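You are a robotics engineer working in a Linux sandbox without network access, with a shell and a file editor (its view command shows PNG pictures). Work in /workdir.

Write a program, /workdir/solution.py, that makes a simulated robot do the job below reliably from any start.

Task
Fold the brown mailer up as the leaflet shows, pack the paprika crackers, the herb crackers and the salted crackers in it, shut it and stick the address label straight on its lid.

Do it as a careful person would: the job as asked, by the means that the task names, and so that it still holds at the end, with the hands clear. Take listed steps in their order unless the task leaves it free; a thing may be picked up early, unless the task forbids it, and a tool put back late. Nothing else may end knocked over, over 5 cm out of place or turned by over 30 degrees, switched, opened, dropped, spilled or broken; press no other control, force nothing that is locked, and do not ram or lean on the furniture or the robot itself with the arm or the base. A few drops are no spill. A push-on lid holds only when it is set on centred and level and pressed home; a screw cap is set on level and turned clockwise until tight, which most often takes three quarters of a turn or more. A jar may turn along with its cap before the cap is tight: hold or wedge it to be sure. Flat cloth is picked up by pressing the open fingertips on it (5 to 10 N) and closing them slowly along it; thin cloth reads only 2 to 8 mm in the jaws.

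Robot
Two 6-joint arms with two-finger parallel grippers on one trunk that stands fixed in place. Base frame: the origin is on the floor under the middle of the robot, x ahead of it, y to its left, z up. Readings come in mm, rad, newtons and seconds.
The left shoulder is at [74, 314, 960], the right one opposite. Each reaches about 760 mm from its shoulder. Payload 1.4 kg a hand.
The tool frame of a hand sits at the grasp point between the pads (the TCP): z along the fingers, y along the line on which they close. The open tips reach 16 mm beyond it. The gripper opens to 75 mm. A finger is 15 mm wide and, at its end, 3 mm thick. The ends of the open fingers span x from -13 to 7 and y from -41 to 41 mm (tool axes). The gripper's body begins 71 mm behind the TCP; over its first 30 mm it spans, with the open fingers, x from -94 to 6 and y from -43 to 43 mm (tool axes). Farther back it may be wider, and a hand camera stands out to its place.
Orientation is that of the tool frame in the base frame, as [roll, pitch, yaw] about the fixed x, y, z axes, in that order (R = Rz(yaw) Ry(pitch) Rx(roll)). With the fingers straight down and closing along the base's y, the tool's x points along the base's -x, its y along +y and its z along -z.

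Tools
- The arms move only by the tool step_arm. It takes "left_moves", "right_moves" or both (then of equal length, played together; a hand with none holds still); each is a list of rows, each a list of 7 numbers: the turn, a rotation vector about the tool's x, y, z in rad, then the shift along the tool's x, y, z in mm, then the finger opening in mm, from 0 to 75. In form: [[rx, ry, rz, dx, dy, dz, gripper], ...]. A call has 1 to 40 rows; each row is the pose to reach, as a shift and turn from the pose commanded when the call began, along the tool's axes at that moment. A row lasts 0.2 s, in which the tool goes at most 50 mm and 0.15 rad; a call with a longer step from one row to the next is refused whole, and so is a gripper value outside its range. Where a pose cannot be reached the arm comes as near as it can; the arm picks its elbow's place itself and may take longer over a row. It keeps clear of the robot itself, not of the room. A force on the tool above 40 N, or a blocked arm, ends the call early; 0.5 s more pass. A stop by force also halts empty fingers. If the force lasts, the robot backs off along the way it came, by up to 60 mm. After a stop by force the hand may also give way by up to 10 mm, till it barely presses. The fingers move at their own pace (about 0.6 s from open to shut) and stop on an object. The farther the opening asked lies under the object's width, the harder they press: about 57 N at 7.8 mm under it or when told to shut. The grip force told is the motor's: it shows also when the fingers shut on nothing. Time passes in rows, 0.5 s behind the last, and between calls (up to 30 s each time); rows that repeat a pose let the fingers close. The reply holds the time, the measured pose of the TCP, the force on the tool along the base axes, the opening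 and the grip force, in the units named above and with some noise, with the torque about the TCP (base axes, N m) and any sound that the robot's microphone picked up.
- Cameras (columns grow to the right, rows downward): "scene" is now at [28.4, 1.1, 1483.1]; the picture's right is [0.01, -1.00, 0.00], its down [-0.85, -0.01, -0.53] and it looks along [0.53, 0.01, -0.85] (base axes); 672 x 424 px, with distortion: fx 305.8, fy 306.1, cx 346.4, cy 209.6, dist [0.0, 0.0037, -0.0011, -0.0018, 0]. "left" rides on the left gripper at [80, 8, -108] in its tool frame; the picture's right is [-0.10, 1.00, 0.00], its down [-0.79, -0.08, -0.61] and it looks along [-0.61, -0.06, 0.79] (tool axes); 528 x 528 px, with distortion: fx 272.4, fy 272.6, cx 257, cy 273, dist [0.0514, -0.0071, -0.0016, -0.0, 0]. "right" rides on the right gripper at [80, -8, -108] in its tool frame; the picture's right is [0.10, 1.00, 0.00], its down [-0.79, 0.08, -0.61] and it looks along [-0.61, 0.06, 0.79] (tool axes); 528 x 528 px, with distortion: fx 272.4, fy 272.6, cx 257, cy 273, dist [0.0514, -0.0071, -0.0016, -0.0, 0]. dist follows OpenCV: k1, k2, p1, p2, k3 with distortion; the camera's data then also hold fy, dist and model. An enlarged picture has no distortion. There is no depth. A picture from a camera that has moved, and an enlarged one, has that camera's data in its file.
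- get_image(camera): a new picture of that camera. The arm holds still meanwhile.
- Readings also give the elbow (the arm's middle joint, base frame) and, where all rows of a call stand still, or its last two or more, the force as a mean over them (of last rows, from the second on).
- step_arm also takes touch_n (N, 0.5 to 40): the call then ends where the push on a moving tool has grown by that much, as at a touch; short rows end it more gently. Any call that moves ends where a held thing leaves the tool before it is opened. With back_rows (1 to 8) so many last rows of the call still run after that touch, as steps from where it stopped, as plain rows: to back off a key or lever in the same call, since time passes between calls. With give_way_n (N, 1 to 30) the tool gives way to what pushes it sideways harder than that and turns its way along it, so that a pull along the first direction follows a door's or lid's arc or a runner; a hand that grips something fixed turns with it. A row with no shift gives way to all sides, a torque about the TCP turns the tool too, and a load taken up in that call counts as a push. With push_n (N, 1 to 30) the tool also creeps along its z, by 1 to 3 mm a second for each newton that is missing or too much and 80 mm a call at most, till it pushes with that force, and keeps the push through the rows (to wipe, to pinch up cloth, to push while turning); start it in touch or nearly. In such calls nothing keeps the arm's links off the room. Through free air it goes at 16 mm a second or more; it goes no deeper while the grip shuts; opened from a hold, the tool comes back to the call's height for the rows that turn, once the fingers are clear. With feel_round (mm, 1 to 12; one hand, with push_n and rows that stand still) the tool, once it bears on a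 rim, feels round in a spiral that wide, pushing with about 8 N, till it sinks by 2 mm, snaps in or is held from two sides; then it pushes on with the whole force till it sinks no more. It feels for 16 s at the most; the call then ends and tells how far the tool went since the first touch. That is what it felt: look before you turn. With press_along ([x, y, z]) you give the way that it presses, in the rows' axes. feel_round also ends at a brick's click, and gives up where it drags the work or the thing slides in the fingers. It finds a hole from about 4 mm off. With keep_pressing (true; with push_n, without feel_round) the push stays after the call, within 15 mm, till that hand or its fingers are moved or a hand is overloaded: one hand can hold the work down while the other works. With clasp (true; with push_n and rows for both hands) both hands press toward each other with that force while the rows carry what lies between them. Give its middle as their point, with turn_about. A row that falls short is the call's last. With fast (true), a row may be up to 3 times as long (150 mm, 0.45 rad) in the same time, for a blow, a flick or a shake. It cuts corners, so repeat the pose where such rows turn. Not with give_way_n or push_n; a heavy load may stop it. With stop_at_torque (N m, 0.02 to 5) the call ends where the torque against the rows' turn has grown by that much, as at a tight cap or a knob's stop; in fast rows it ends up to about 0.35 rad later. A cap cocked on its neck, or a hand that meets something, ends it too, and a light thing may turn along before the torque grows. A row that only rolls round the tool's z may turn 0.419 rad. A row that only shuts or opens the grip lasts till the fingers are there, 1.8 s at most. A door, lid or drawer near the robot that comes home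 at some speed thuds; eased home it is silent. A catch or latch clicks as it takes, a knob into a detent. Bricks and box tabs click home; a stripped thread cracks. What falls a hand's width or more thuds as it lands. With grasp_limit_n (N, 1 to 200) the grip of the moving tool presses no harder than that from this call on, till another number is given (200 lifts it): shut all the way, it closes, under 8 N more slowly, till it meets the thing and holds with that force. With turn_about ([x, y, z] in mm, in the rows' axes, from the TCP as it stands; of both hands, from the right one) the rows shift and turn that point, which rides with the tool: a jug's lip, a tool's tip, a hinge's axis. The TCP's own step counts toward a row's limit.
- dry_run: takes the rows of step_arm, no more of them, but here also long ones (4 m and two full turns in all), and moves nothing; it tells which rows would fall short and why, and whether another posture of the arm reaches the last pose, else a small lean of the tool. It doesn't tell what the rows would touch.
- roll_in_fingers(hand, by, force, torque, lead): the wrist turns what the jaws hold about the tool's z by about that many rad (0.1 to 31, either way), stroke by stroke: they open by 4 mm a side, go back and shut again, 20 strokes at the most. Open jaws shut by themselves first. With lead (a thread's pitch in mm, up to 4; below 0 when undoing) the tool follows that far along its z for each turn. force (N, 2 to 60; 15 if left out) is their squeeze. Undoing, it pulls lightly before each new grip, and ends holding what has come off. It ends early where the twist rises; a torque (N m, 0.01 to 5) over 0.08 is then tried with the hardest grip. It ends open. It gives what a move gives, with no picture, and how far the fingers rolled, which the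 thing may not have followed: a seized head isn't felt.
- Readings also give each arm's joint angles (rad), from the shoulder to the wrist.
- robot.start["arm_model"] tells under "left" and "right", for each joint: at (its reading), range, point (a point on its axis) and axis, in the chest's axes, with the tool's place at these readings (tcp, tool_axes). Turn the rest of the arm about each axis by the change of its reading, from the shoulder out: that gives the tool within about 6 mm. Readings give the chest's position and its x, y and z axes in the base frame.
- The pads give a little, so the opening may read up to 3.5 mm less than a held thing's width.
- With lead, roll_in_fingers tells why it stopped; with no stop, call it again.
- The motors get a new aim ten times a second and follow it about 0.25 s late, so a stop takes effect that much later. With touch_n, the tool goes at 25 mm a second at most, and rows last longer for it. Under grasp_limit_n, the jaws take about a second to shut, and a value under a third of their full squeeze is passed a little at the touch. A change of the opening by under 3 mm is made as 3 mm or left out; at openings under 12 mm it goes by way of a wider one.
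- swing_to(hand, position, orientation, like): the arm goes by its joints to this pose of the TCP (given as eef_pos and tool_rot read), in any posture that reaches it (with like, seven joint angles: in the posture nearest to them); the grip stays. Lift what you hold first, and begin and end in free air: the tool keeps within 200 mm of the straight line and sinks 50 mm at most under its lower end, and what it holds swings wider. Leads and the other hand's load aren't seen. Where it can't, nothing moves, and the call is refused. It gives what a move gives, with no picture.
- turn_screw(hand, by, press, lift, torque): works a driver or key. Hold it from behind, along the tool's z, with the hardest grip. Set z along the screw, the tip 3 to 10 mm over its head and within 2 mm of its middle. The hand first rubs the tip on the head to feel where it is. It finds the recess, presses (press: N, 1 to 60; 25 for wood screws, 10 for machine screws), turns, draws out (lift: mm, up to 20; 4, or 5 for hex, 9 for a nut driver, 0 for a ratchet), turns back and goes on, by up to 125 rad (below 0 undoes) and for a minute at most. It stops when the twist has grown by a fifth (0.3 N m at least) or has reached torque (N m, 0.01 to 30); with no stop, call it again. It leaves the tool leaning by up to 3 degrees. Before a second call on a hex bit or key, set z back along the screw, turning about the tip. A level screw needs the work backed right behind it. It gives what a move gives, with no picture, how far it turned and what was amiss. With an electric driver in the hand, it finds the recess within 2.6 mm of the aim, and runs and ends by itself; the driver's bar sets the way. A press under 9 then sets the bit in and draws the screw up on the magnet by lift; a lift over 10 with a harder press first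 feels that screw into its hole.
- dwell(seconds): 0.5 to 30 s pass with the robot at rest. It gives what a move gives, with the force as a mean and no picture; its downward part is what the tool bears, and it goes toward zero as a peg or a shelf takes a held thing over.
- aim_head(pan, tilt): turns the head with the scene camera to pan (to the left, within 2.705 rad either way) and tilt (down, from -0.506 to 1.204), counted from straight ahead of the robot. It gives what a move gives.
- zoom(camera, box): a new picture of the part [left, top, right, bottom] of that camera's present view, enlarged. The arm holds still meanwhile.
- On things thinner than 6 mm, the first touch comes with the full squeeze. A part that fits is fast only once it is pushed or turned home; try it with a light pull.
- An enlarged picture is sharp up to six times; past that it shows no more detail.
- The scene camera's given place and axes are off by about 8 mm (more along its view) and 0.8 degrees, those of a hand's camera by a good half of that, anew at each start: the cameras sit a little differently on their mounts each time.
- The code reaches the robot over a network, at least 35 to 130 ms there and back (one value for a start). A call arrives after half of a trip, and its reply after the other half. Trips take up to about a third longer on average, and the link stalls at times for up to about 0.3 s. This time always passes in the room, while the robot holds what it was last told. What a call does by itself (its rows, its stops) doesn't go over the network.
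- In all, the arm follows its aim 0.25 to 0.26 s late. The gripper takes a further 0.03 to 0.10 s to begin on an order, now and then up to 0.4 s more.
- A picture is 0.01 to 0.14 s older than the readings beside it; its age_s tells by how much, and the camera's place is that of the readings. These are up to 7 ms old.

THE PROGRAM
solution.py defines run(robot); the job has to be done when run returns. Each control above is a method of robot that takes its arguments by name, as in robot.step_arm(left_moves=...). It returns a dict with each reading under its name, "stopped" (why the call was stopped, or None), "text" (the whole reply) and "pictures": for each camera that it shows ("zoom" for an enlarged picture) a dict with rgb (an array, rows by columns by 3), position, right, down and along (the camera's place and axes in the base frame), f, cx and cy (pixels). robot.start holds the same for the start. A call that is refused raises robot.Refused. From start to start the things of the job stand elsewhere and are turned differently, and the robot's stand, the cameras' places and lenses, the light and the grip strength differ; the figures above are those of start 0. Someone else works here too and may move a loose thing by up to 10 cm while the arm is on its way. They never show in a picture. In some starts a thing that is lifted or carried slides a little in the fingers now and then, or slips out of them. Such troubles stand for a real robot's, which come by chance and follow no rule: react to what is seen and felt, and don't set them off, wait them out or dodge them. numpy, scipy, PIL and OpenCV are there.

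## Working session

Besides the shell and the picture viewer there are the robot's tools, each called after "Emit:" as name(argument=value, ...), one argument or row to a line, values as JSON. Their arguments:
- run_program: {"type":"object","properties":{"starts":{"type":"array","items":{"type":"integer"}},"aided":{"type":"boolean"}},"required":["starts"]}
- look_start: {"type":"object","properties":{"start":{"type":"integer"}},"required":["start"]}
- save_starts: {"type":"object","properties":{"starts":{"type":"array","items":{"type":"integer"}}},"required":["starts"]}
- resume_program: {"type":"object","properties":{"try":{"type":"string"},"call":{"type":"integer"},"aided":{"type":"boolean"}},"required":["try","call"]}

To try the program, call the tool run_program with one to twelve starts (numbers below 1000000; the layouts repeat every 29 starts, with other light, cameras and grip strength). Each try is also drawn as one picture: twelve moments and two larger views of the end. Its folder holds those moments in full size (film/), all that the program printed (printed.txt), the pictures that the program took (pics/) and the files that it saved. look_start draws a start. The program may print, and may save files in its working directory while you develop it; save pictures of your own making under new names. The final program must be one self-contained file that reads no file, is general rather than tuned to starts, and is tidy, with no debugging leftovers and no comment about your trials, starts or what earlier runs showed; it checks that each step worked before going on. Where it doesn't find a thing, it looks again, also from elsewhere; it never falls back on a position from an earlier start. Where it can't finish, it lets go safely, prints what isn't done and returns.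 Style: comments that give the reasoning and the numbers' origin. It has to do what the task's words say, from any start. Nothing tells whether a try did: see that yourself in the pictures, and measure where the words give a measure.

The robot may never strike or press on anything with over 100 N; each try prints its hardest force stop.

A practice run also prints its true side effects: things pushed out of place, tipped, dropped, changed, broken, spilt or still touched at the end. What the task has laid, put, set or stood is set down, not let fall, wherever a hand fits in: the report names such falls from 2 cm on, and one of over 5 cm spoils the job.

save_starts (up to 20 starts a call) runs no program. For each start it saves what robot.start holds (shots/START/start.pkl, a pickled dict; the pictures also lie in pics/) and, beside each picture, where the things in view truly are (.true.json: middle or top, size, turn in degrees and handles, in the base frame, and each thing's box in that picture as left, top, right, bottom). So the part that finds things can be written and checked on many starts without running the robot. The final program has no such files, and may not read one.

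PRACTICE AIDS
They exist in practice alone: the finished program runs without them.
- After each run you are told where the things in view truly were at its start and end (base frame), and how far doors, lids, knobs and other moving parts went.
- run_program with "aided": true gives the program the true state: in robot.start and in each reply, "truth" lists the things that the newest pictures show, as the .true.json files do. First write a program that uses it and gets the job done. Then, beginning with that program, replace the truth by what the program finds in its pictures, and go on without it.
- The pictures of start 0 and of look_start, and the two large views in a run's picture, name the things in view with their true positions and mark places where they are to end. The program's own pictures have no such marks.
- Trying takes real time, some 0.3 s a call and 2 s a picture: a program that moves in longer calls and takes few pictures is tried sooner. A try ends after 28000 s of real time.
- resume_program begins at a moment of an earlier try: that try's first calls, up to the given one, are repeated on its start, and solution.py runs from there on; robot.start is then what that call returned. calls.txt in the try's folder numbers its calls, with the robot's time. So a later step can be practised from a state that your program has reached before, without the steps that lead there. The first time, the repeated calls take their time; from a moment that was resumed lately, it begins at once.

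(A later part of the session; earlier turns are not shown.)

Emit:
run_program(
  starts=[0,1,2,3,4,5,10,13],
  aided=true,
)

```text
start 0: the program ran to its end; ended at 616 s after 294 calls; force stops 0; side effects: none; picture: runs/084_start0/film.png
truly, at the start (base frame, mm): brown mailer middle [451.0, -2.0, 741.0], turned -77.0 degrees; paprika crackers middle [433.0, 319.0, 753.0], turned -85.0 degrees; brown mailer inside top [455.0, -1.0, 743.0], turned -77.0 degrees; herb crackers middle [508.0, 321.0, 753.0], turned -92.0 degrees; salted crackers middle [582.0, 324.0, 753.0], turned -86.0 degrees; address label middle [492.0, -350.0, 815.0], turned -90.0 degrees; brown mailer front wall middle [368.0, -22.0, 741.0], turned to 0.0 degrees (shut 90.0, open 0.0); brown mailer right front ear middle [397.0, -138.0, 741.0], turned to -0.0 degrees (shut 90.0, open 0.0); brown mailer left front ear middle [341.0, 95.0, 741.0], turned to -0.0 degrees (shut 90.0, open 0.0); brown mailer right outer wall middle [480.0, -126.0, 741.0], turned to -0.0 degrees (shut 90.0, open 0.0); brown mailer right wall top middle [488.0, -157.0, 741.0], turned to 0.0 degrees (shut 90.0, open 0.0); brown mailer right inner wall middle [495.0, -188.0, 741.0], turned to 0.0 degrees (shut 90.0, open 0.0); brown mailer left outer wall middle [421.0, 122.0, 741.0], turned to -0.0 degrees (shut 90.0, open 0.0); brown mailer left wall top middle [414.0, 154.0, 741.0], turned to 0.0 degrees (shut 90.0, open 0.0); order tray middle [508.0, 321.0, 746.0], turned -88.0 degrees; brown mailer back wall middle [534.0, 18.0, 741.0], turned to -0.0 degrees (shut 90.0, open 0.0)
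truly, at the end (base frame, mm): salted crackers middle [438.0, 27.0, 752.0], turned 5.0 degrees; address label middle [446.0, -46.0, 799.0], turned -85.0 degrees; label feeder middle [535.0, -350.0, 777.0], turned -90.0 degrees; order tray middle [508.0, 324.0, 746.0], turned -88.0 degrees; brown mailer right wall top middle [452.0, -121.0, 799.0], turned to 92.4 degrees (shut 90.0, open 0.0); brown mailer right outer wall middle [452.0, -124.0, 771.0], turned to 89.5 degrees (shut 90.0, open 0.0); brown mailer right lid wing middle [452.0, -112.0, 776.0], turned to 90.3 degrees (shut 90.0, open 0.0); brown mailer right inner wall middle [452.0, -117.0, 771.0], turned to 86.9 degrees (shut 90.0, open 0.0); brown mailer left wall top middle [434.0, 69.0, 799.0], turned to 92.4 degrees (shut 90.0, open 0.0)
truly, parts that move: brown mailer front wall turns from 90 (shut) to 0 (open) degrees: 0 at the start, -3.9 to 127.1 on the way, 89.1 at the end; brown mailer right front ear turns from 90 (shut) to 0 (open) degrees: -0 at the start, -0 to 147 on the way, 89.5 at the end; brown mailer left front ear turns from 90 (shut) to 0 (open) degrees: -0 at the start, -0 to 145.6 on the way, 89.5 at the end; brown mailer right outer wall turns from 90 (shut) to 0 (open) degrees: -0 at the start, -0 to 90.4 on the way, 89.5 at the end; brown mailer right wall top turns from 90 (shut) to 0 (open) degrees: 0 at the start, 0 to 98.4 on the way, 92.4 at the end; brown mailer right inner wall turns from 90 (shut) to 0 (open) degrees: 0 at the start, 0 to 111.6 on the way, 86.9 at the end; brown mailer left outer wall turns from 90 (shut) to 0 (open) degrees: -0 at the start, -0.3 to 90.5 on the way, 89.5 at the end; brown mailer left wall top turns from 90 (shut) to 0 (open) degrees: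 0 at the start, -0.3 to 97.1 on the way, 92.4 at the end
left: [] t 616 wall 2019

start 1: the program ran to its end; ended at 362 s after 157 calls; force stops 0; side effects: none; picture: runs/084_start1/film.png
truly, at the start (base frame, mm): brown mailer middle [408.0, -48.0, 741.0], turned -93.0 degrees; paprika crackers middle [403.0, 325.0, 753.0], turned -85.0 degrees; brown mailer inside top [412.0, -48.0, 743.0], turned -93.0 degrees; herb crackers middle [478.0, 328.0, 753.0], turned -92.0 degrees; salted crackers middle [553.0, 331.0, 753.0], turned -86.0 degrees; address label middle [424.0, -404.0, 815.0], turned -94.0 degrees; brown mailer front wall middle [323.0, -44.0, 741.0], turned to 0.0 degrees (shut 90.0, open 0.0); brown mailer right front ear middle [319.0, -164.0, 741.0], turned to -0.0 degrees (shut 90.0, open 0.0); brown mailer right outer wall middle [402.0, -175.0, 741.0], turned to -0.0 degrees (shut 90.0, open 0.0); brown mailer right wall top middle [401.0, -208.0, 741.0], turned to 0.0 degrees (shut 90.0, open 0.0); brown mailer left inner wall middle [417.0, 144.0, 741.0], turned to 0.0 degrees (shut 90.0, open 0.0); brown mailer right inner wall middle [400.0, -239.0, 741.0], turned to 0.0 degrees (shut 90.0, open 0.0); brown mailer left wall top middle [415.0, 112.0, 741.0], turned to 0.0 degrees (shut 90.0, open 0.0); brown mailer left front ear middle [329.0, 76.0, 741.0], turned to -0.0 degrees (shut 90.0, open 0.0); brown mailer back wall middle [494.0, -52.0, 741.0], turned to -0.0 degrees (shut 90.0, open 0.0); brown mailer right back ear middle [487.0, -171.0, 741.0], turned to 0.0 degrees (shut 90.0, open 0.0)
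truly, at the end (base frame, mm): brown mailer middle [436.0, -154.0, 788.0], turned -76.0 degrees; paprika crackers middle [403.0, 325.0, 753.0], turned -85.0 degrees; brown mailer inside top [440.0, -153.0, 785.0], turned -76.0 degrees; herb crackers middle [478.0, 328.0, 753.0], turned -92.0 degrees; salted crackers middle [553.0, 331.0, 753.0], turned -86.0 degrees; address label middle [424.0, -404.0, 815.0], turned -94.0 degrees; brown mailer right front ear middle [465.0, -250.0, 836.0], turned to 78.6 degrees (shut 90.0, open 0.0); brown mailer front wall middle [425.0, -157.0, 855.0], turned to 80.0 degrees (shut 90.0, open 0.0); brown mailer right outer wall middle [483.0, -263.0, 801.0], turned to 50.7 degrees (shut 90.0, open 0.0); brown mailer right back ear middle [517.0, -237.0, 768.0], turned to 77.4 degrees (shut 90.0, open 0.0); brown mailer right inner wall middle [514.0, -248.0, 824.0], turned to 70.5 degrees (shut 90.0, open 0.0); brown mailer right wall top middle [508.0, -275.0, 815.0], turned to 33.8 degrees (shut 90.0, open 0.0); brown mailer back wall middle [496.0, -139.0, 743.0], turned to 59.5 degrees (shut 90.0, open 0.0); brown mailer left front ear middle [416.0, -54.0, 837.0], turned to 73.6 degrees (shut 90.0, open 0.0); brown mailer left outer wall middle [419.0, -32.0, 797.0], turned to 33.6 degrees (shut 90.0, open 0.0); brown mailer left back ear middle [468.0, -41.0, 767.0], turned to 73.9 degrees (shut 90.0, open 0.0)
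truly, parts that move: brown mailer front wall turns from 90 (shut) to 0 (open) degrees: 0 at the start, -3.3 to 139.2 on the way, 80 at the end; brown mailer right front ear turns from 90 (shut) to 0 (open) degrees: -0 at the start, -6.5 to 147.7 on the way, 78.6 at the end; brown mailer right outer wall turns from 90 (shut) to 0 (open) degrees: -0 at the start, -0 to 90.5 on the way, 50.7 at the end; brown mailer right wall top turns from 90 (shut) to 0 (open) degrees: 0 at the start, -0.3 to 62.5 on the way, 33.8 at the end; brown mailer left inner wall turns from 90 (shut) to 0 (open) degrees: 0 at the start, 0 to 8.3 on the way, 1.3 at the end; brown mailer right inner wall turns from 90 (shut) to 0 (open) degrees: 0 at the start, 0 to 123.7 on the way, 70.5 at the end; brown mailer left wall top turns from 90 (shut) to 0 (open) degrees: 0 at the start, -0.1 to 9.2 on the way, 1.1 at the end; brown mailer left front ear turns from 90 (shut) to 0 (open) degrees: -0 at the start, -6.5 to 147 on the way, 73.6 at the end
roll side wall 1 over: the tabs of the right side do not click
roll side wall 1 over: the right hand has not got what it should hold
quit at roll side wall 1 over: the right hand has not got what it should hold t 362 wall 1163

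start 2: the program ran to its end; ended at 340 s after 149 calls; force stops 0; side effects: none; picture: runs/084_start2/film.png
truly, at the start (base frame, mm): brown mailer middle [477.0, 116.0, 741.0], turned -82.0 degrees; paprika crackers middle [440.0, 447.0, 753.0], turned -80.0 degrees; brown mailer inside top [481.0, 117.0, 743.0], turned -82.0 degrees; herb crackers middle [515.0, 456.0, 753.0], turned -87.0 degrees; salted crackers middle [589.0, 466.0, 753.0], turned -81.0 degrees; address label middle [420.0, -218.0, 815.0], turned -96.0 degrees; brown mailer right front ear middle [411.0, -15.0, 741.0], turned to -0.0 degrees (shut 90.0, open 0.0); brown mailer front wall middle [393.0, 103.0, 741.0], turned to 0.0 degrees (shut 90.0, open 0.0); brown mailer right outer wall middle [496.0, -10.0, 741.0], turned to -0.0 degrees (shut 90.0, open 0.0); brown mailer right wall top middle [500.0, -42.0, 741.0], turned to 0.0 degrees (shut 90.0, open 0.0); brown mailer right inner wall middle [505.0, -74.0, 741.0], turned to 0.0 degrees (shut 90.0, open 0.0); brown mailer left front ear middle [376.0, 222.0, 741.0], turned to -0.0 degrees (shut 90.0, open 0.0); label feeder middle [462.0, -223.0, 777.0], turned -96.0 degrees; brown mailer right back ear middle [578.0, 10.0, 741.0], turned to 0.0 degrees (shut 90.0, open 0.0); brown mailer left outer wall middle [458.0, 242.0, 741.0], turned to -0.0 degrees (shut 90.0, open 0.0); brown mailer back wall middle [562.0, 128.0, 741.0], turned to -0.0 degrees (shut 90.0, open 0.0)
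truly, at the end (base frame, mm): brown mailer middle [501.0, 200.0, 741.0], turned -80.0 degrees; paprika crackers middle [440.0, 447.0, 753.0], turned -80.0 degrees; brown mailer inside top [505.0, 200.0, 743.0], turned -80.0 degrees; herb crackers middle [515.0, 456.0, 753.0], turned -87.0 degrees; salted crackers middle [589.0, 466.0, 753.0], turned -81.0 degrees; address label middle [420.0, -218.0, 815.0], turned -96.0 degrees; brown mailer left inner wall middle [471.0, 374.0, 791.0], turned to 1.2 degrees (shut 90.0, open 0.0); brown mailer left wall top middle [475.0, 348.0, 773.0], turned to 1.2 degrees (shut 90.0, open 0.0); brown mailer left lid wing middle [609.0, 328.0, 830.0], turned to -7.5 degrees (shut 90.0, open 0.0); brown mailer left front ear middle [449.0, 293.0, 772.0], turned to 74.8 degrees (shut 90.0, open 0.0); brown mailer left back ear middle [537.0, 308.0, 778.0], turned to 75.6 degrees (shut 90.0, open 0.0); brown mailer left outer wall middle [480.0, 321.0, 757.0], turned to 31.1 degrees (shut 90.0, open 0.0); label feeder middle [462.0, -223.0, 777.0], turned -96.0 degrees; brown mailer tuck flap middle [673.0, 230.0, 895.0], turned to -0.0 degrees (shut 90.0, open 0.0); order tray middle [515.0, 456.0, 746.0], turned -83.0 degrees; brown mailer lid middle [625.0, 221.0, 831.0], turned to -1.1 degrees (shut 90.0, open 0.0)
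truly, parts that move: brown mailer right front ear turns from 90 (shut) to 0 (open) degrees: -0 at the start, -6.7 to 141.6 on the way, 71.3 at the end; brown mailer front wall turns from 90 (shut) to 0 (open) degrees: 0 at the start, -3.6 to 139.4 on the way, 83.4 at the end; brown mailer right outer wall turns from 90 (shut) to 0 (open) degrees: -0 at the start, -0 to 21.8 on the way, 6.6 at the end; brown mailer right wall top turns from 90 (shut) to 0 (open) degrees: 0 at the start, 0 to 35.3 on the way, 31.6 at the end; brown mailer right inner wall turns from 90 (shut) to 0 (open) degrees: 0 at the start, -1 to 7.8 on the way, -0.3 at the end; brown mailer left front ear turns from 90 (shut) to 0 (open) degrees: -0 at the start, -6.7 to 147.9 on the way, 74.8 at the end; brown mailer right back ear turns from 90 (shut) to 0 (open) degrees: 0 at the start, -1.5 to 150.5 on the way, 75.8 at the end; brown mailer left outer wall turns from 90 (shut) to 0 (open) degrees: -0 at the start, -0.2 to 90.4 on the way, 31.1 at the end
left: ['raise side wall 2'] t 340 wall 1120

start 3: the program ran to its end; ended at 443 s after 196 calls; force stops 0; side effects: mailer front is still touched; mailer right inner is still touched; picture: runs/084_start3/film.png
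truly, at the start (base frame, mm): brown mailer middle [434.0, -57.0, 741.0], turned -86.0 degrees; paprika crackers middle [390.0, 270.0, 753.0], turned -87.0 degrees; brown mailer inside top [438.0, -57.0, 743.0], turned -86.0 degrees; herb crackers middle [465.0, 270.0, 753.0], turned -94.0 degrees; salted crackers middle [540.0, 270.0, 753.0], turned -88.0 degrees; address label middle [426.0, -414.0, 815.0], turned -91.0 degrees; brown mailer left inner wall middle [421.0, 134.0, 741.0], turned to 0.0 degrees (shut 90.0, open 0.0); brown mailer left wall top middle [423.0, 102.0, 741.0], turned to 0.0 degrees (shut 90.0, open 0.0); brown mailer left front ear middle [342.0, 57.0, 741.0], turned to -0.0 degrees (shut 90.0, open 0.0); order tray middle [465.0, 270.0, 746.0], turned -90.0 degrees; brown mailer left outer wall middle [425.0, 70.0, 741.0], turned to -0.0 degrees (shut 90.0, open 0.0); brown mailer front wall middle [349.0, -63.0, 741.0], turned to 0.0 degrees (shut 90.0, open 0.0); brown mailer left back ear middle [510.0, 68.0, 741.0], turned to 0.0 degrees (shut 90.0, open 0.0); brown mailer right front ear middle [358.0, -183.0, 741.0], turned to -0.0 degrees (shut 90.0, open 0.0); brown mailer right outer wall middle [442.0, -185.0, 741.0], turned to -0.0 degrees (shut 90.0, open 0.0); brown mailer right wall top middle [444.0, -217.0, 741.0], turned to 0.0 degrees (shut 90.0, open 0.0)
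truly, at the end (base frame, mm): brown mailer middle [490.0, 29.0, 742.0], turned -59.0 degrees; paprika crackers middle [390.0, 270.0, 753.0], turned -87.0 degrees; brown mailer inside top [493.0, 31.0, 743.0], turned -59.0 degrees; herb crackers middle [465.0, 270.0, 753.0], turned -94.0 degrees; salted crackers middle [540.0, 270.0, 753.0], turned -88.0 degrees; brown mailer right inner wall middle [559.0, -87.0, 753.0], turned to 139.1 degrees (shut 90.0, open 0.0); brown mailer right wall top middle [571.0, -108.0, 743.0], turned to 23.4 degrees (shut 90.0, open 0.0); brown mailer right outer wall middle [555.0, -81.0, 741.0], turned to 0.0 degrees (shut 90.0, open 0.0); brown mailer left front ear middle [409.0, 99.0, 770.0], turned to 74.5 degrees (shut 90.0, open 0.0); brown mailer front wall middle [441.0, 0.0, 770.0], turned to 88.6 degrees (shut 90.0, open 0.0); brown mailer right front ear middle [511.0, -70.0, 770.0], turned to 88.4 degrees (shut 90.0, open 0.0); brown mailer right back ear middle [581.0, -31.0, 778.0], turned to 83.1 degrees (shut 90.0, open 0.0); brown mailer left outer wall middle [425.0, 138.0, 750.0], turned to 16.1 degrees (shut 90.0, open 0.0); brown mailer left back ear middle [479.0, 141.0, 777.0], turned to 75.2 degrees (shut 90.0, open 0.0); brown mailer left wall top middle [409.0, 164.0, 759.0], turned to 0.7 degrees (shut 90.0, open 0.0); brown mailer back wall middle [550.0, 65.0, 767.0], turned to 62.2 degrees (shut 90.0, open 0.0)
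truly, parts that move: brown mailer left inner wall turns from 90 (shut) to 0 (open) degrees: 0 at the start, 0 to 7.8 on the way, 0.8 at the end; brown mailer left wall top turns from 90 (shut) to 0 (open) degrees: 0 at the start, 0 to 8.8 on the way, 0.7 at the end; brown mailer left front ear turns from 90 (shut) to 0 (open) degrees: -0 at the start, -0 to 145.5 on the way, 74.5 at the end; brown mailer left outer wall turns from 90 (shut) to 0 (open) degrees: -0 at the start, -0 to 89.8 on the way, 16.1 at the end; brown mailer front wall turns from 90 (shut) to 0 (open) degrees: 0 at the start, -3.7 to 127.5 on the way, 88.6 at the end; brown mailer left back ear turns from 90 (shut) to 0 (open) degrees: 0 at the start, -0.7 to 149 on the way, 75.2 at the end; brown mailer right front ear turns from 90 (shut) to 0 (open) degrees: -0 at the start, -0 to 152.5 on the way, 88.4 at the end; brown mailer right outer wall turns from 90 (shut) to 0 (open) degrees: -0 at the start, -0 to 93.8 on the way, 0 at the end
roll side wall 1 over: the right hand has not got what it should hold
roll side wall 1 over: the arm was stopped: stopped in row 10 (right hand): the arm was blocked; the commanded pose is now the measured one
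quit at roll side wall 1 over: the arm was stopped: stopped in row 9 (right hand): the arm was blocked; the commanded pose is now the measured one t 443 wall 1342

start 4: the program ran to its end; ended at 637 s after 299 calls; force stops 0; side effects: none; picture: runs/084_start4/film.png
truly, at the start (base frame, mm): brown mailer middle [426.0, 41.0, 741.0], turned -101.0 degrees; paprika crackers middle [432.0, 415.0, 753.0], turned -94.0 degrees; brown mailer inside top [430.0, 40.0, 743.0], turned -101.0 degrees; herb crackers middle [506.0, 406.0, 753.0], turned -101.0 degrees; salted crackers middle [581.0, 396.0, 753.0], turned -95.0 degrees; address label middle [426.0, -313.0, 815.0], turned -87.0 degrees; label feeder middle [469.0, -310.0, 777.0], turned -87.0 degrees; order tray middle [506.0, 406.0, 746.0], turned -97.0 degrees; brown mailer left inner wall middle [463.0, 229.0, 741.0], turned to 0.0 degrees (shut 90.0, open 0.0); brown mailer left front ear middle [367.0, 175.0, 741.0], turned to -0.0 degrees (shut 90.0, open 0.0); brown mailer left wall top middle [457.0, 198.0, 741.0], turned to 0.0 degrees (shut 90.0, open 0.0); brown mailer left outer wall middle [451.0, 166.0, 741.0], turned to -0.0 degrees (shut 90.0, open 0.0); brown mailer right inner wall middle [390.0, -147.0, 741.0], turned to 0.0 degrees (shut 90.0, open 0.0); brown mailer left back ear middle [532.0, 142.0, 741.0], turned to 0.0 degrees (shut 90.0, open 0.0); brown mailer front wall middle [343.0, 57.0, 741.0], turned to 0.0 degrees (shut 90.0, open 0.0); brown mailer right wall top middle [396.0, -116.0, 741.0], turned to 0.0 degrees (shut 90.0, open 0.0)
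truly, at the end (base frame, mm): salted crackers middle [404.0, 51.0, 752.0], turned -147.0 degrees; address label middle [446.0, -8.0, 799.0], turned -55.0 degrees; label feeder middle [469.0, -310.0, 777.0], turned -87.0 degrees; order tray middle [506.0, 406.0, 746.0], turned -97.0 degrees; brown mailer left wall top middle [375.0, 84.0, 799.0], turned to 92.2 degrees (shut 90.0, open 0.0); brown mailer right wall top middle [487.0, -70.0, 799.0], turned to 91.5 degrees (shut 90.0, open 0.0); brown mailer left outer wall middle [373.0, 87.0, 771.0], turned to 89.5 degrees (shut 90.0, open 0.0)
truly, parts that move: brown mailer left inner wall turns from 90 (shut) to 0 (open) degrees: 0 at the start, 0 to 109.9 on the way, 87.1 at the end; brown mailer left front ear turns from 90 (shut) to 0 (open) degrees: -0 at the start, -0.9 to 144 on the way, 89.5 at the end; brown mailer left wall top turns from 90 (shut) to 0 (open) degrees: 0 at the start, -0.1 to 98.2 on the way, 92.2 at the end; brown mailer left outer wall turns from 90 (shut) to 0 (open) degrees: -0 at the start, -1.7 to 90.5 on the way, 89.5 at the end; brown mailer right inner wall turns from 90 (shut) to 0 (open) degrees: 0 at the start, 0 to 110.8 on the way, 87.8 at the end; brown mailer left back ear turns from 90 (shut) to 0 (open) degrees: 0 at the start, 0 to 154.8 on the way, 89.5 at the end; brown mailer front wall turns from 90 (shut) to 0 (open) degrees: 0 at the start, -3.8 to 134.3 on the way, 89.3 at the end; brown mailer right wall top turns from 90 (shut) to 0 (open) degrees: 0 at the start, 0 to 98.6 on the way, 91.5 at the end
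shut the lid: the arm was stopped: a pose is out of reach
left: [] t 637 wall 1971

start 5: the program ran to its end; ended at 623 s after 289 calls; force stops 0; side effects: none; picture: runs/084_start5/film.png
truly, at the start (base frame, mm): brown mailer middle [450.0, -120.0, 741.0], turned -90.0 degrees; paprika crackers middle [415.0, 313.0, 753.0], turned -174.0 degrees; brown mailer inside top [454.0, -120.0, 743.0], turned -90.0 degrees; herb crackers middle [419.0, 238.0, 753.0], turned 179.0 degrees; salted crackers middle [422.0, 163.0, 753.0], turned -175.0 degrees; address label middle [442.0, -450.0, 815.0], turned -90.0 degrees; brown mailer right front ear middle [366.0, -240.0, 741.0], turned to -0.0 degrees (shut 90.0, open 0.0); brown mailer front wall middle [365.0, -120.0, 741.0], turned to 0.0 degrees (shut 90.0, open 0.0); brown mailer right outer wall middle [450.0, -248.0, 741.0], turned to -0.0 degrees (shut 90.0, open 0.0); brown mailer right wall top middle [450.0, -280.0, 741.0], turned to 0.0 degrees (shut 90.0, open 0.0); brown mailer right inner wall middle [450.0, -312.0, 741.0], turned to 0.0 degrees (shut 90.0, open 0.0); brown mailer left front ear middle [366.0, 0.0, 741.0], turned to -0.0 degrees (shut 90.0, open 0.0); brown mailer right back ear middle [534.0, -240.0, 741.0], turned to 0.0 degrees (shut 90.0, open 0.0); brown mailer back wall middle [536.0, -120.0, 741.0], turned to -0.0 degrees (shut 90.0, open 0.0); brown mailer left outer wall middle [450.0, 8.0, 741.0], turned to -0.0 degrees (shut 90.0, open 0.0); brown mailer left wall top middle [450.0, 40.0, 741.0], turned to 0.0 degrees (shut 90.0, open 0.0)
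truly, at the end (base frame, mm): salted crackers middle [417.0, 19.0, 752.0], turned 178.0 degrees; address label middle [410.0, -52.0, 799.0], turned -88.0 degrees; label feeder middle [485.0, -450.0, 777.0], turned -90.0 degrees; order tray middle [419.0, 238.0, 746.0], turned -177.0 degrees; brown mailer right wall top middle [408.0, -129.0, 799.0], turned to 91.2 degrees (shut 90.0, open 0.0); brown mailer right outer wall middle [408.0, -132.0, 771.0], turned to 89.5 degrees (shut 90.0, open 0.0); brown mailer right inner wall middle [408.0, -125.0, 771.0], turned to 88.1 degrees (shut 90.0, open 0.0); brown mailer left wall top middle [412.0, 61.0, 800.0], turned to 80.6 degrees (shut 90.0, open 0.0); brown mailer left outer wall middle [413.0, 65.0, 771.0], turned to 89.6 degrees (shut 90.0, open 0.0)
truly, parts that move: brown mailer right front ear turns from 90 (shut) to 0 (open) degrees: -0 at the start, -0 to 146 on the way, 89.5 at the end; brown mailer front wall turns from 90 (shut) to 0 (open) degrees: 0 at the start, -4.2 to 125.8 on the way, 89.2 at the end; brown mailer right outer wall turns from 90 (shut) to 0 (open) degrees: -0 at the start, -1.4 to 90.5 on the way, 89.5 at the end; brown mailer right wall top turns from 90 (shut) to 0 (open) degrees: 0 at the start, -0.6 to 98.2 on the way, 91.2 at the end; brown mailer right inner wall turns from 90 (shut) to 0 (open) degrees: 0 at the start, -0.3 to 110.2 on the way, 88.1 at the end; brown mailer left front ear turns from 90 (shut) to 0 (open) degrees: -0 at the start, -0 to 147 on the way, 89.5 at the end; brown mailer right back ear turns from 90 (shut) to 0 (open) degrees: 0 at the start, -0.8 to 149.5 on the way, 89.5 at the end; brown mailer back wall turns from 90 (shut) to 0 (open) degrees: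 -0 at the start, -2.1 to 91.3 on the way, 91.2 at the end
raise the front wall: the right hand has not got what it should hold
left: [] t 623 wall 2028

start 10: the program ran to its end; ended at 450 s after 193 calls; force stops 1, the hardest at 40 N; side effects: mailer lid is still touched; mailer right dust is still touched; mailer left roll is still touched; mailer left inner is still touched; picture: runs/084_start10/film.png
truly, at the start (base frame, mm): brown mailer middle [350.0, -6.0, 741.0], turned -86.0 degrees; paprika crackers middle [340.0, 320.0, 753.0], turned -87.0 degrees; brown mailer inside top [354.0, -6.0, 743.0], turned -86.0 degrees; herb crackers middle [415.0, 320.0, 753.0], turned -94.0 degrees; salted crackers middle [490.0, 320.0, 753.0], turned -88.0 degrees; address label middle [378.0, -371.0, 815.0], turned -82.0 degrees; brown mailer front wall middle [265.0, -13.0, 741.0], turned to 0.0 degrees (shut 90.0, open 0.0); brown mailer right front ear middle [275.0, -132.0, 741.0], turned to -0.0 degrees (shut 90.0, open 0.0); brown mailer right outer wall middle [360.0, -133.0, 741.0], turned to -0.0 degrees (shut 90.0, open 0.0); brown mailer left front ear middle [257.0, 107.0, 741.0], turned to -0.0 degrees (shut 90.0, open 0.0); brown mailer left outer wall middle [340.0, 121.0, 741.0], turned to -0.0 degrees (shut 90.0, open 0.0); brown mailer right wall top middle [363.0, -166.0, 741.0], turned to 0.0 degrees (shut 90.0, open 0.0); brown mailer back wall middle [436.0, 0.0, 741.0], turned to -0.0 degrees (shut 90.0, open 0.0); brown mailer left inner wall middle [335.0, 185.0, 741.0], turned to 0.0 degrees (shut 90.0, open 0.0); brown mailer right inner wall middle [365.0, -197.0, 741.0], turned to 0.0 degrees (shut 90.0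, open 0.0); brown mailer right back ear middle [443.0, -119.0, 741.0], turned to 0.0 degrees (shut 90.0, open 0.0)
truly, at the end (base frame, mm): brown mailer middle [371.0, -51.0, 742.0], turned -131.0 degrees; paprika crackers middle [340.0, 320.0, 753.0], turned -87.0 degrees; brown mailer inside top [374.0, -54.0, 743.0], turned -131.0 degrees; herb crackers middle [415.0, 320.0, 753.0], turned -94.0 degrees; salted crackers middle [490.0, 320.0, 753.0], turned -88.0 degrees; address label middle [378.0, -371.0, 815.0], turned -82.0 degrees; brown mailer left wall top middle [433.0, 21.0, 803.0], turned to 19.3 degrees (shut 90.0, open 0.0); brown mailer left inner wall middle [424.0, 11.0, 832.0], turned to 5.2 degrees (shut 90.0, open 0.0); brown mailer right lid wing middle [351.0, -177.0, 855.0], turned to -2.5 degrees (shut 90.0, open 0.0); brown mailer left outer wall middle [435.0, 23.0, 771.0], turned to 91.4 degrees (shut 90.0, open 0.0); brown mailer left back ear middle [458.0, -6.0, 773.0], turned to 98.5 degrees (shut 90.0, open 0.0); brown mailer left lid wing middle [488.0, -10.0, 855.0], turned to 11.8 degrees (shut 90.0, open 0.0); brown mailer left front ear middle [396.0, 50.0, 778.0], turned to 94.0 degrees (shut 90.0, open 0.0); brown mailer lid middle [421.0, -95.0, 854.0], turned to 6.2 degrees (shut 90.0, open 0.0); brown mailer right back ear middle [332.0, -151.0, 772.0], turned to 77.3 degrees (shut 90.0, open 0.0); brown mailer tuck flap middle [423.0, -96.0, 934.0], turned to 1.3 degrees (shut 90.0, open 0.0)
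truly, parts that move: brown mailer front wall turns from 90 (shut) to 0 (open) degrees: 0 at the start, -3.8 to 126.7 on the way, 70.4 at the end; brown mailer right front ear turns from 90 (shut) to 0 (open) degrees: -0 at the start, -0.8 to 146.6 on the way, 74 at the end; brown mailer right outer wall turns from 90 (shut) to 0 (open) degrees: -0 at the start, -1.8 to 88.9 on the way, 28.4 at the end; brown mailer left front ear turns from 90 (shut) to 0 (open) degrees: -0 at the start, -0 to 148.7 on the way, 94 at the end; brown mailer left outer wall turns from 90 (shut) to 0 (open) degrees: -0 at the start, -0 to 99 on the way, 91.4 at the end; brown mailer right wall top turns from 90 (shut) to 0 (open) degrees: 0 at the start, -0.1 to 8.6 on the way, 0.9 at the end; brown mailer back wall turns from 90 (shut) to 0 (open) degrees: -0 at the start, -0.9 to 86.5 on the way, 86.5 at the end; brown mailer left inner wall turns from 90 (shut) to 0 (open) degrees: 0 at the start, 0 to 9.8 on the way, 5.2 at the end
roll side wall 1 over: the tabs of the left side do not click
roll side wall 1 over: the arm was stopped: stopped in row 2 (left hand): the force on the tool passed its limit at 40 N (the readings are from after the stop); the commanded pose is now the measured one
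quit at roll side wall 1 over: the arm was stopped: stopped in row 8 (left hand): the arm was blocked; the commanded pose is now the measured one t 450 wall 1373

start 13: the program ran to its end; ended at 615 s after 281 calls; force stops 0; side effects: none; picture: runs/084_start13/film.png
truly, at the start (base frame, mm): brown mailer middle [455.0, -81.0, 741.0], turned -96.0 degrees; paprika crackers middle [448.0, 245.0, 753.0], turned -90.0 degrees; brown mailer inside top [459.0, -82.0, 743.0], turned -96.0 degrees; herb crackers middle [523.0, 241.0, 753.0], turned -97.0 degrees; salted crackers middle [598.0, 237.0, 753.0], turned -91.0 degrees; address label middle [481.0, -458.0, 815.0], turned -88.0 degrees; brown mailer right front ear middle [360.0, -192.0, 741.0], turned to -0.0 degrees (shut 90.0, open 0.0); brown mailer right outer wall middle [443.0, -208.0, 741.0], turned to -0.0 degrees (shut 90.0, open 0.0); brown mailer right wall top middle [440.0, -240.0, 741.0], turned to 0.0 degrees (shut 90.0, open 0.0); brown mailer front wall middle [370.0, -73.0, 741.0], turned to 0.0 degrees (shut 90.0, open 0.0); brown mailer right inner wall middle [437.0, -272.0, 741.0], turned to 0.0 degrees (shut 90.0, open 0.0); brown mailer right back ear middle [527.0, -209.0, 741.0], turned to 0.0 degrees (shut 90.0, open 0.0); brown mailer back wall middle [541.0, -89.0, 741.0], turned to -0.0 degrees (shut 90.0, open 0.0); brown mailer left front ear middle [383.0, 46.0, 741.0], turned to -0.0 degrees (shut 90.0, open 0.0); brown mailer left outer wall middle [468.0, 46.0, 741.0], turned to -0.0 degrees (shut 90.0, open 0.0); brown mailer right lid wing middle [614.0, -205.0, 741.0], turned to 0.0 degrees (shut 90.0, open 0.0)
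truly, at the end (base frame, mm): brown mailer inside top [396.0, 12.0, 743.0], turned -85.0 degrees; salted crackers middle [387.0, 64.0, 752.0], turned 5.0 degrees; address label middle [393.0, -11.0, 799.0], turned -82.0 degrees; label feeder middle [524.0, -457.0, 777.0], turned -88.0 degrees; order tray middle [523.0, 241.0, 746.0], turned -93.0 degrees; brown mailer left wall top middle [383.0, 106.0, 799.0], turned to 92.5 degrees (shut 90.0, open 0.0); brown mailer right wall top middle [401.0, -83.0, 799.0], turned to 92.0 degrees (shut 90.0, open 0.0); brown mailer left outer wall middle [383.0, 110.0, 771.0], turned to 89.5 degrees (shut 90.0, open 0.0); brown mailer left inner wall middle [384.0, 103.0, 771.0], turned to 86.8 degrees (shut 90.0, open 0.0); brown mailer left lid wing middle [385.0, 93.0, 776.0], turned to 103.1 degrees (shut 90.0, open 0.0); brown mailer right outer wall middle [401.0, -87.0, 771.0], turned to 89.5 degrees (shut 90.0, open 0.0); brown mailer right lid wing middle [400.0, -75.0, 776.0], turned to 90.4 degrees (shut 90.0, open 0.0); brown mailer right inner wall middle [400.0, -79.0, 771.0], turned to 87.3 degrees (shut 90.0, open 0.0)
truly, parts that move: brown mailer right front ear turns from 90 (shut) to 0 (open) degrees: -0 at the start, -0.8 to 144.6 on the way, 89.5 at the end; brown mailer right outer wall turns from 90 (shut) to 0 (open) degrees: -0 at the start, -0 to 90.5 on the way, 89.5 at the end; brown mailer right wall top turns from 90 (shut) to 0 (open) degrees: 0 at the start, -0.4 to 96.2 on the way, 92 at the end; brown mailer front wall turns from 90 (shut) to 0 (open) degrees: 0 at the start, -4.5 to 127.2 on the way, 89.3 at the end; brown mailer right inner wall turns from 90 (shut) to 0 (open) degrees: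 0 at the start, 0 to 109.8 on the way, 87.3 at the end; brown mailer right back ear turns from 90 (shut) to 0 (open) degrees: 0 at the start, -0.6 to 150.1 on the way, 89.5 at the end; brown mailer back wall turns from 90 (shut) to 0 (open) degrees: -0 at the start, -1.8 to 91.3 on the way, 91.1 at the end; brown mailer left front ear turns from 90 (shut) to 0 (open) degrees: -0 at the start, -0 to 147.3 on the way, 89.5 at the end
left: [] t 615 wall 1863
```

```bash
cd /workdir; ls; wc -l m/*.py; ls runs | tail -20
```

```text
cache
cache.py
cal1.py
cal2.py
calout.pkl
cals.pkl
ed.py
f1.txt
f2.txt
fake.py
fake2.py
fixes.pkl
id1.py
id2.py
id3.py
kin.py
ld.py
lg.sh
log.txt
m
m_081
m_083
mk.sh
mont.py
ov.py
pics
pr.py
rect.py
runs
s1.py
s10.py
s11.py
s12.py
s13.py
s2.py
s3.py
s4.py
s5.py
s6.py
s7.py
s8.py
s9.py
seg.sh
sh.sh
shots
solution.py
src
start0
t1.py
t10.py
t2.py
t3.py
t4.py
t5.py
t6.py
t7.py
t8.py
t9.py
   224 m/a_geom.py
    98 m/b_mailer.py
   355 m/c_motion.py
   166 m/d_vision.py
   176 m/e_calib.py
   132 m/f_plan.py
   247 m/g_walls.py
   256 m/h_sides.py
   323 m/i_pack.py
   221 m/k_job.py
    29 m/x_collect.py
   132 m/x_dev.py
  2359 total
081_start2
081_start5
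082_start0
082_start5
083_start0
083_start1
083_start10
083_start13
083_start2
083_start3
083_start4
083_start5
084_start0
084_start1
084_start10
084_start13
084_start2
084_start3
084_start4
084_start5
```

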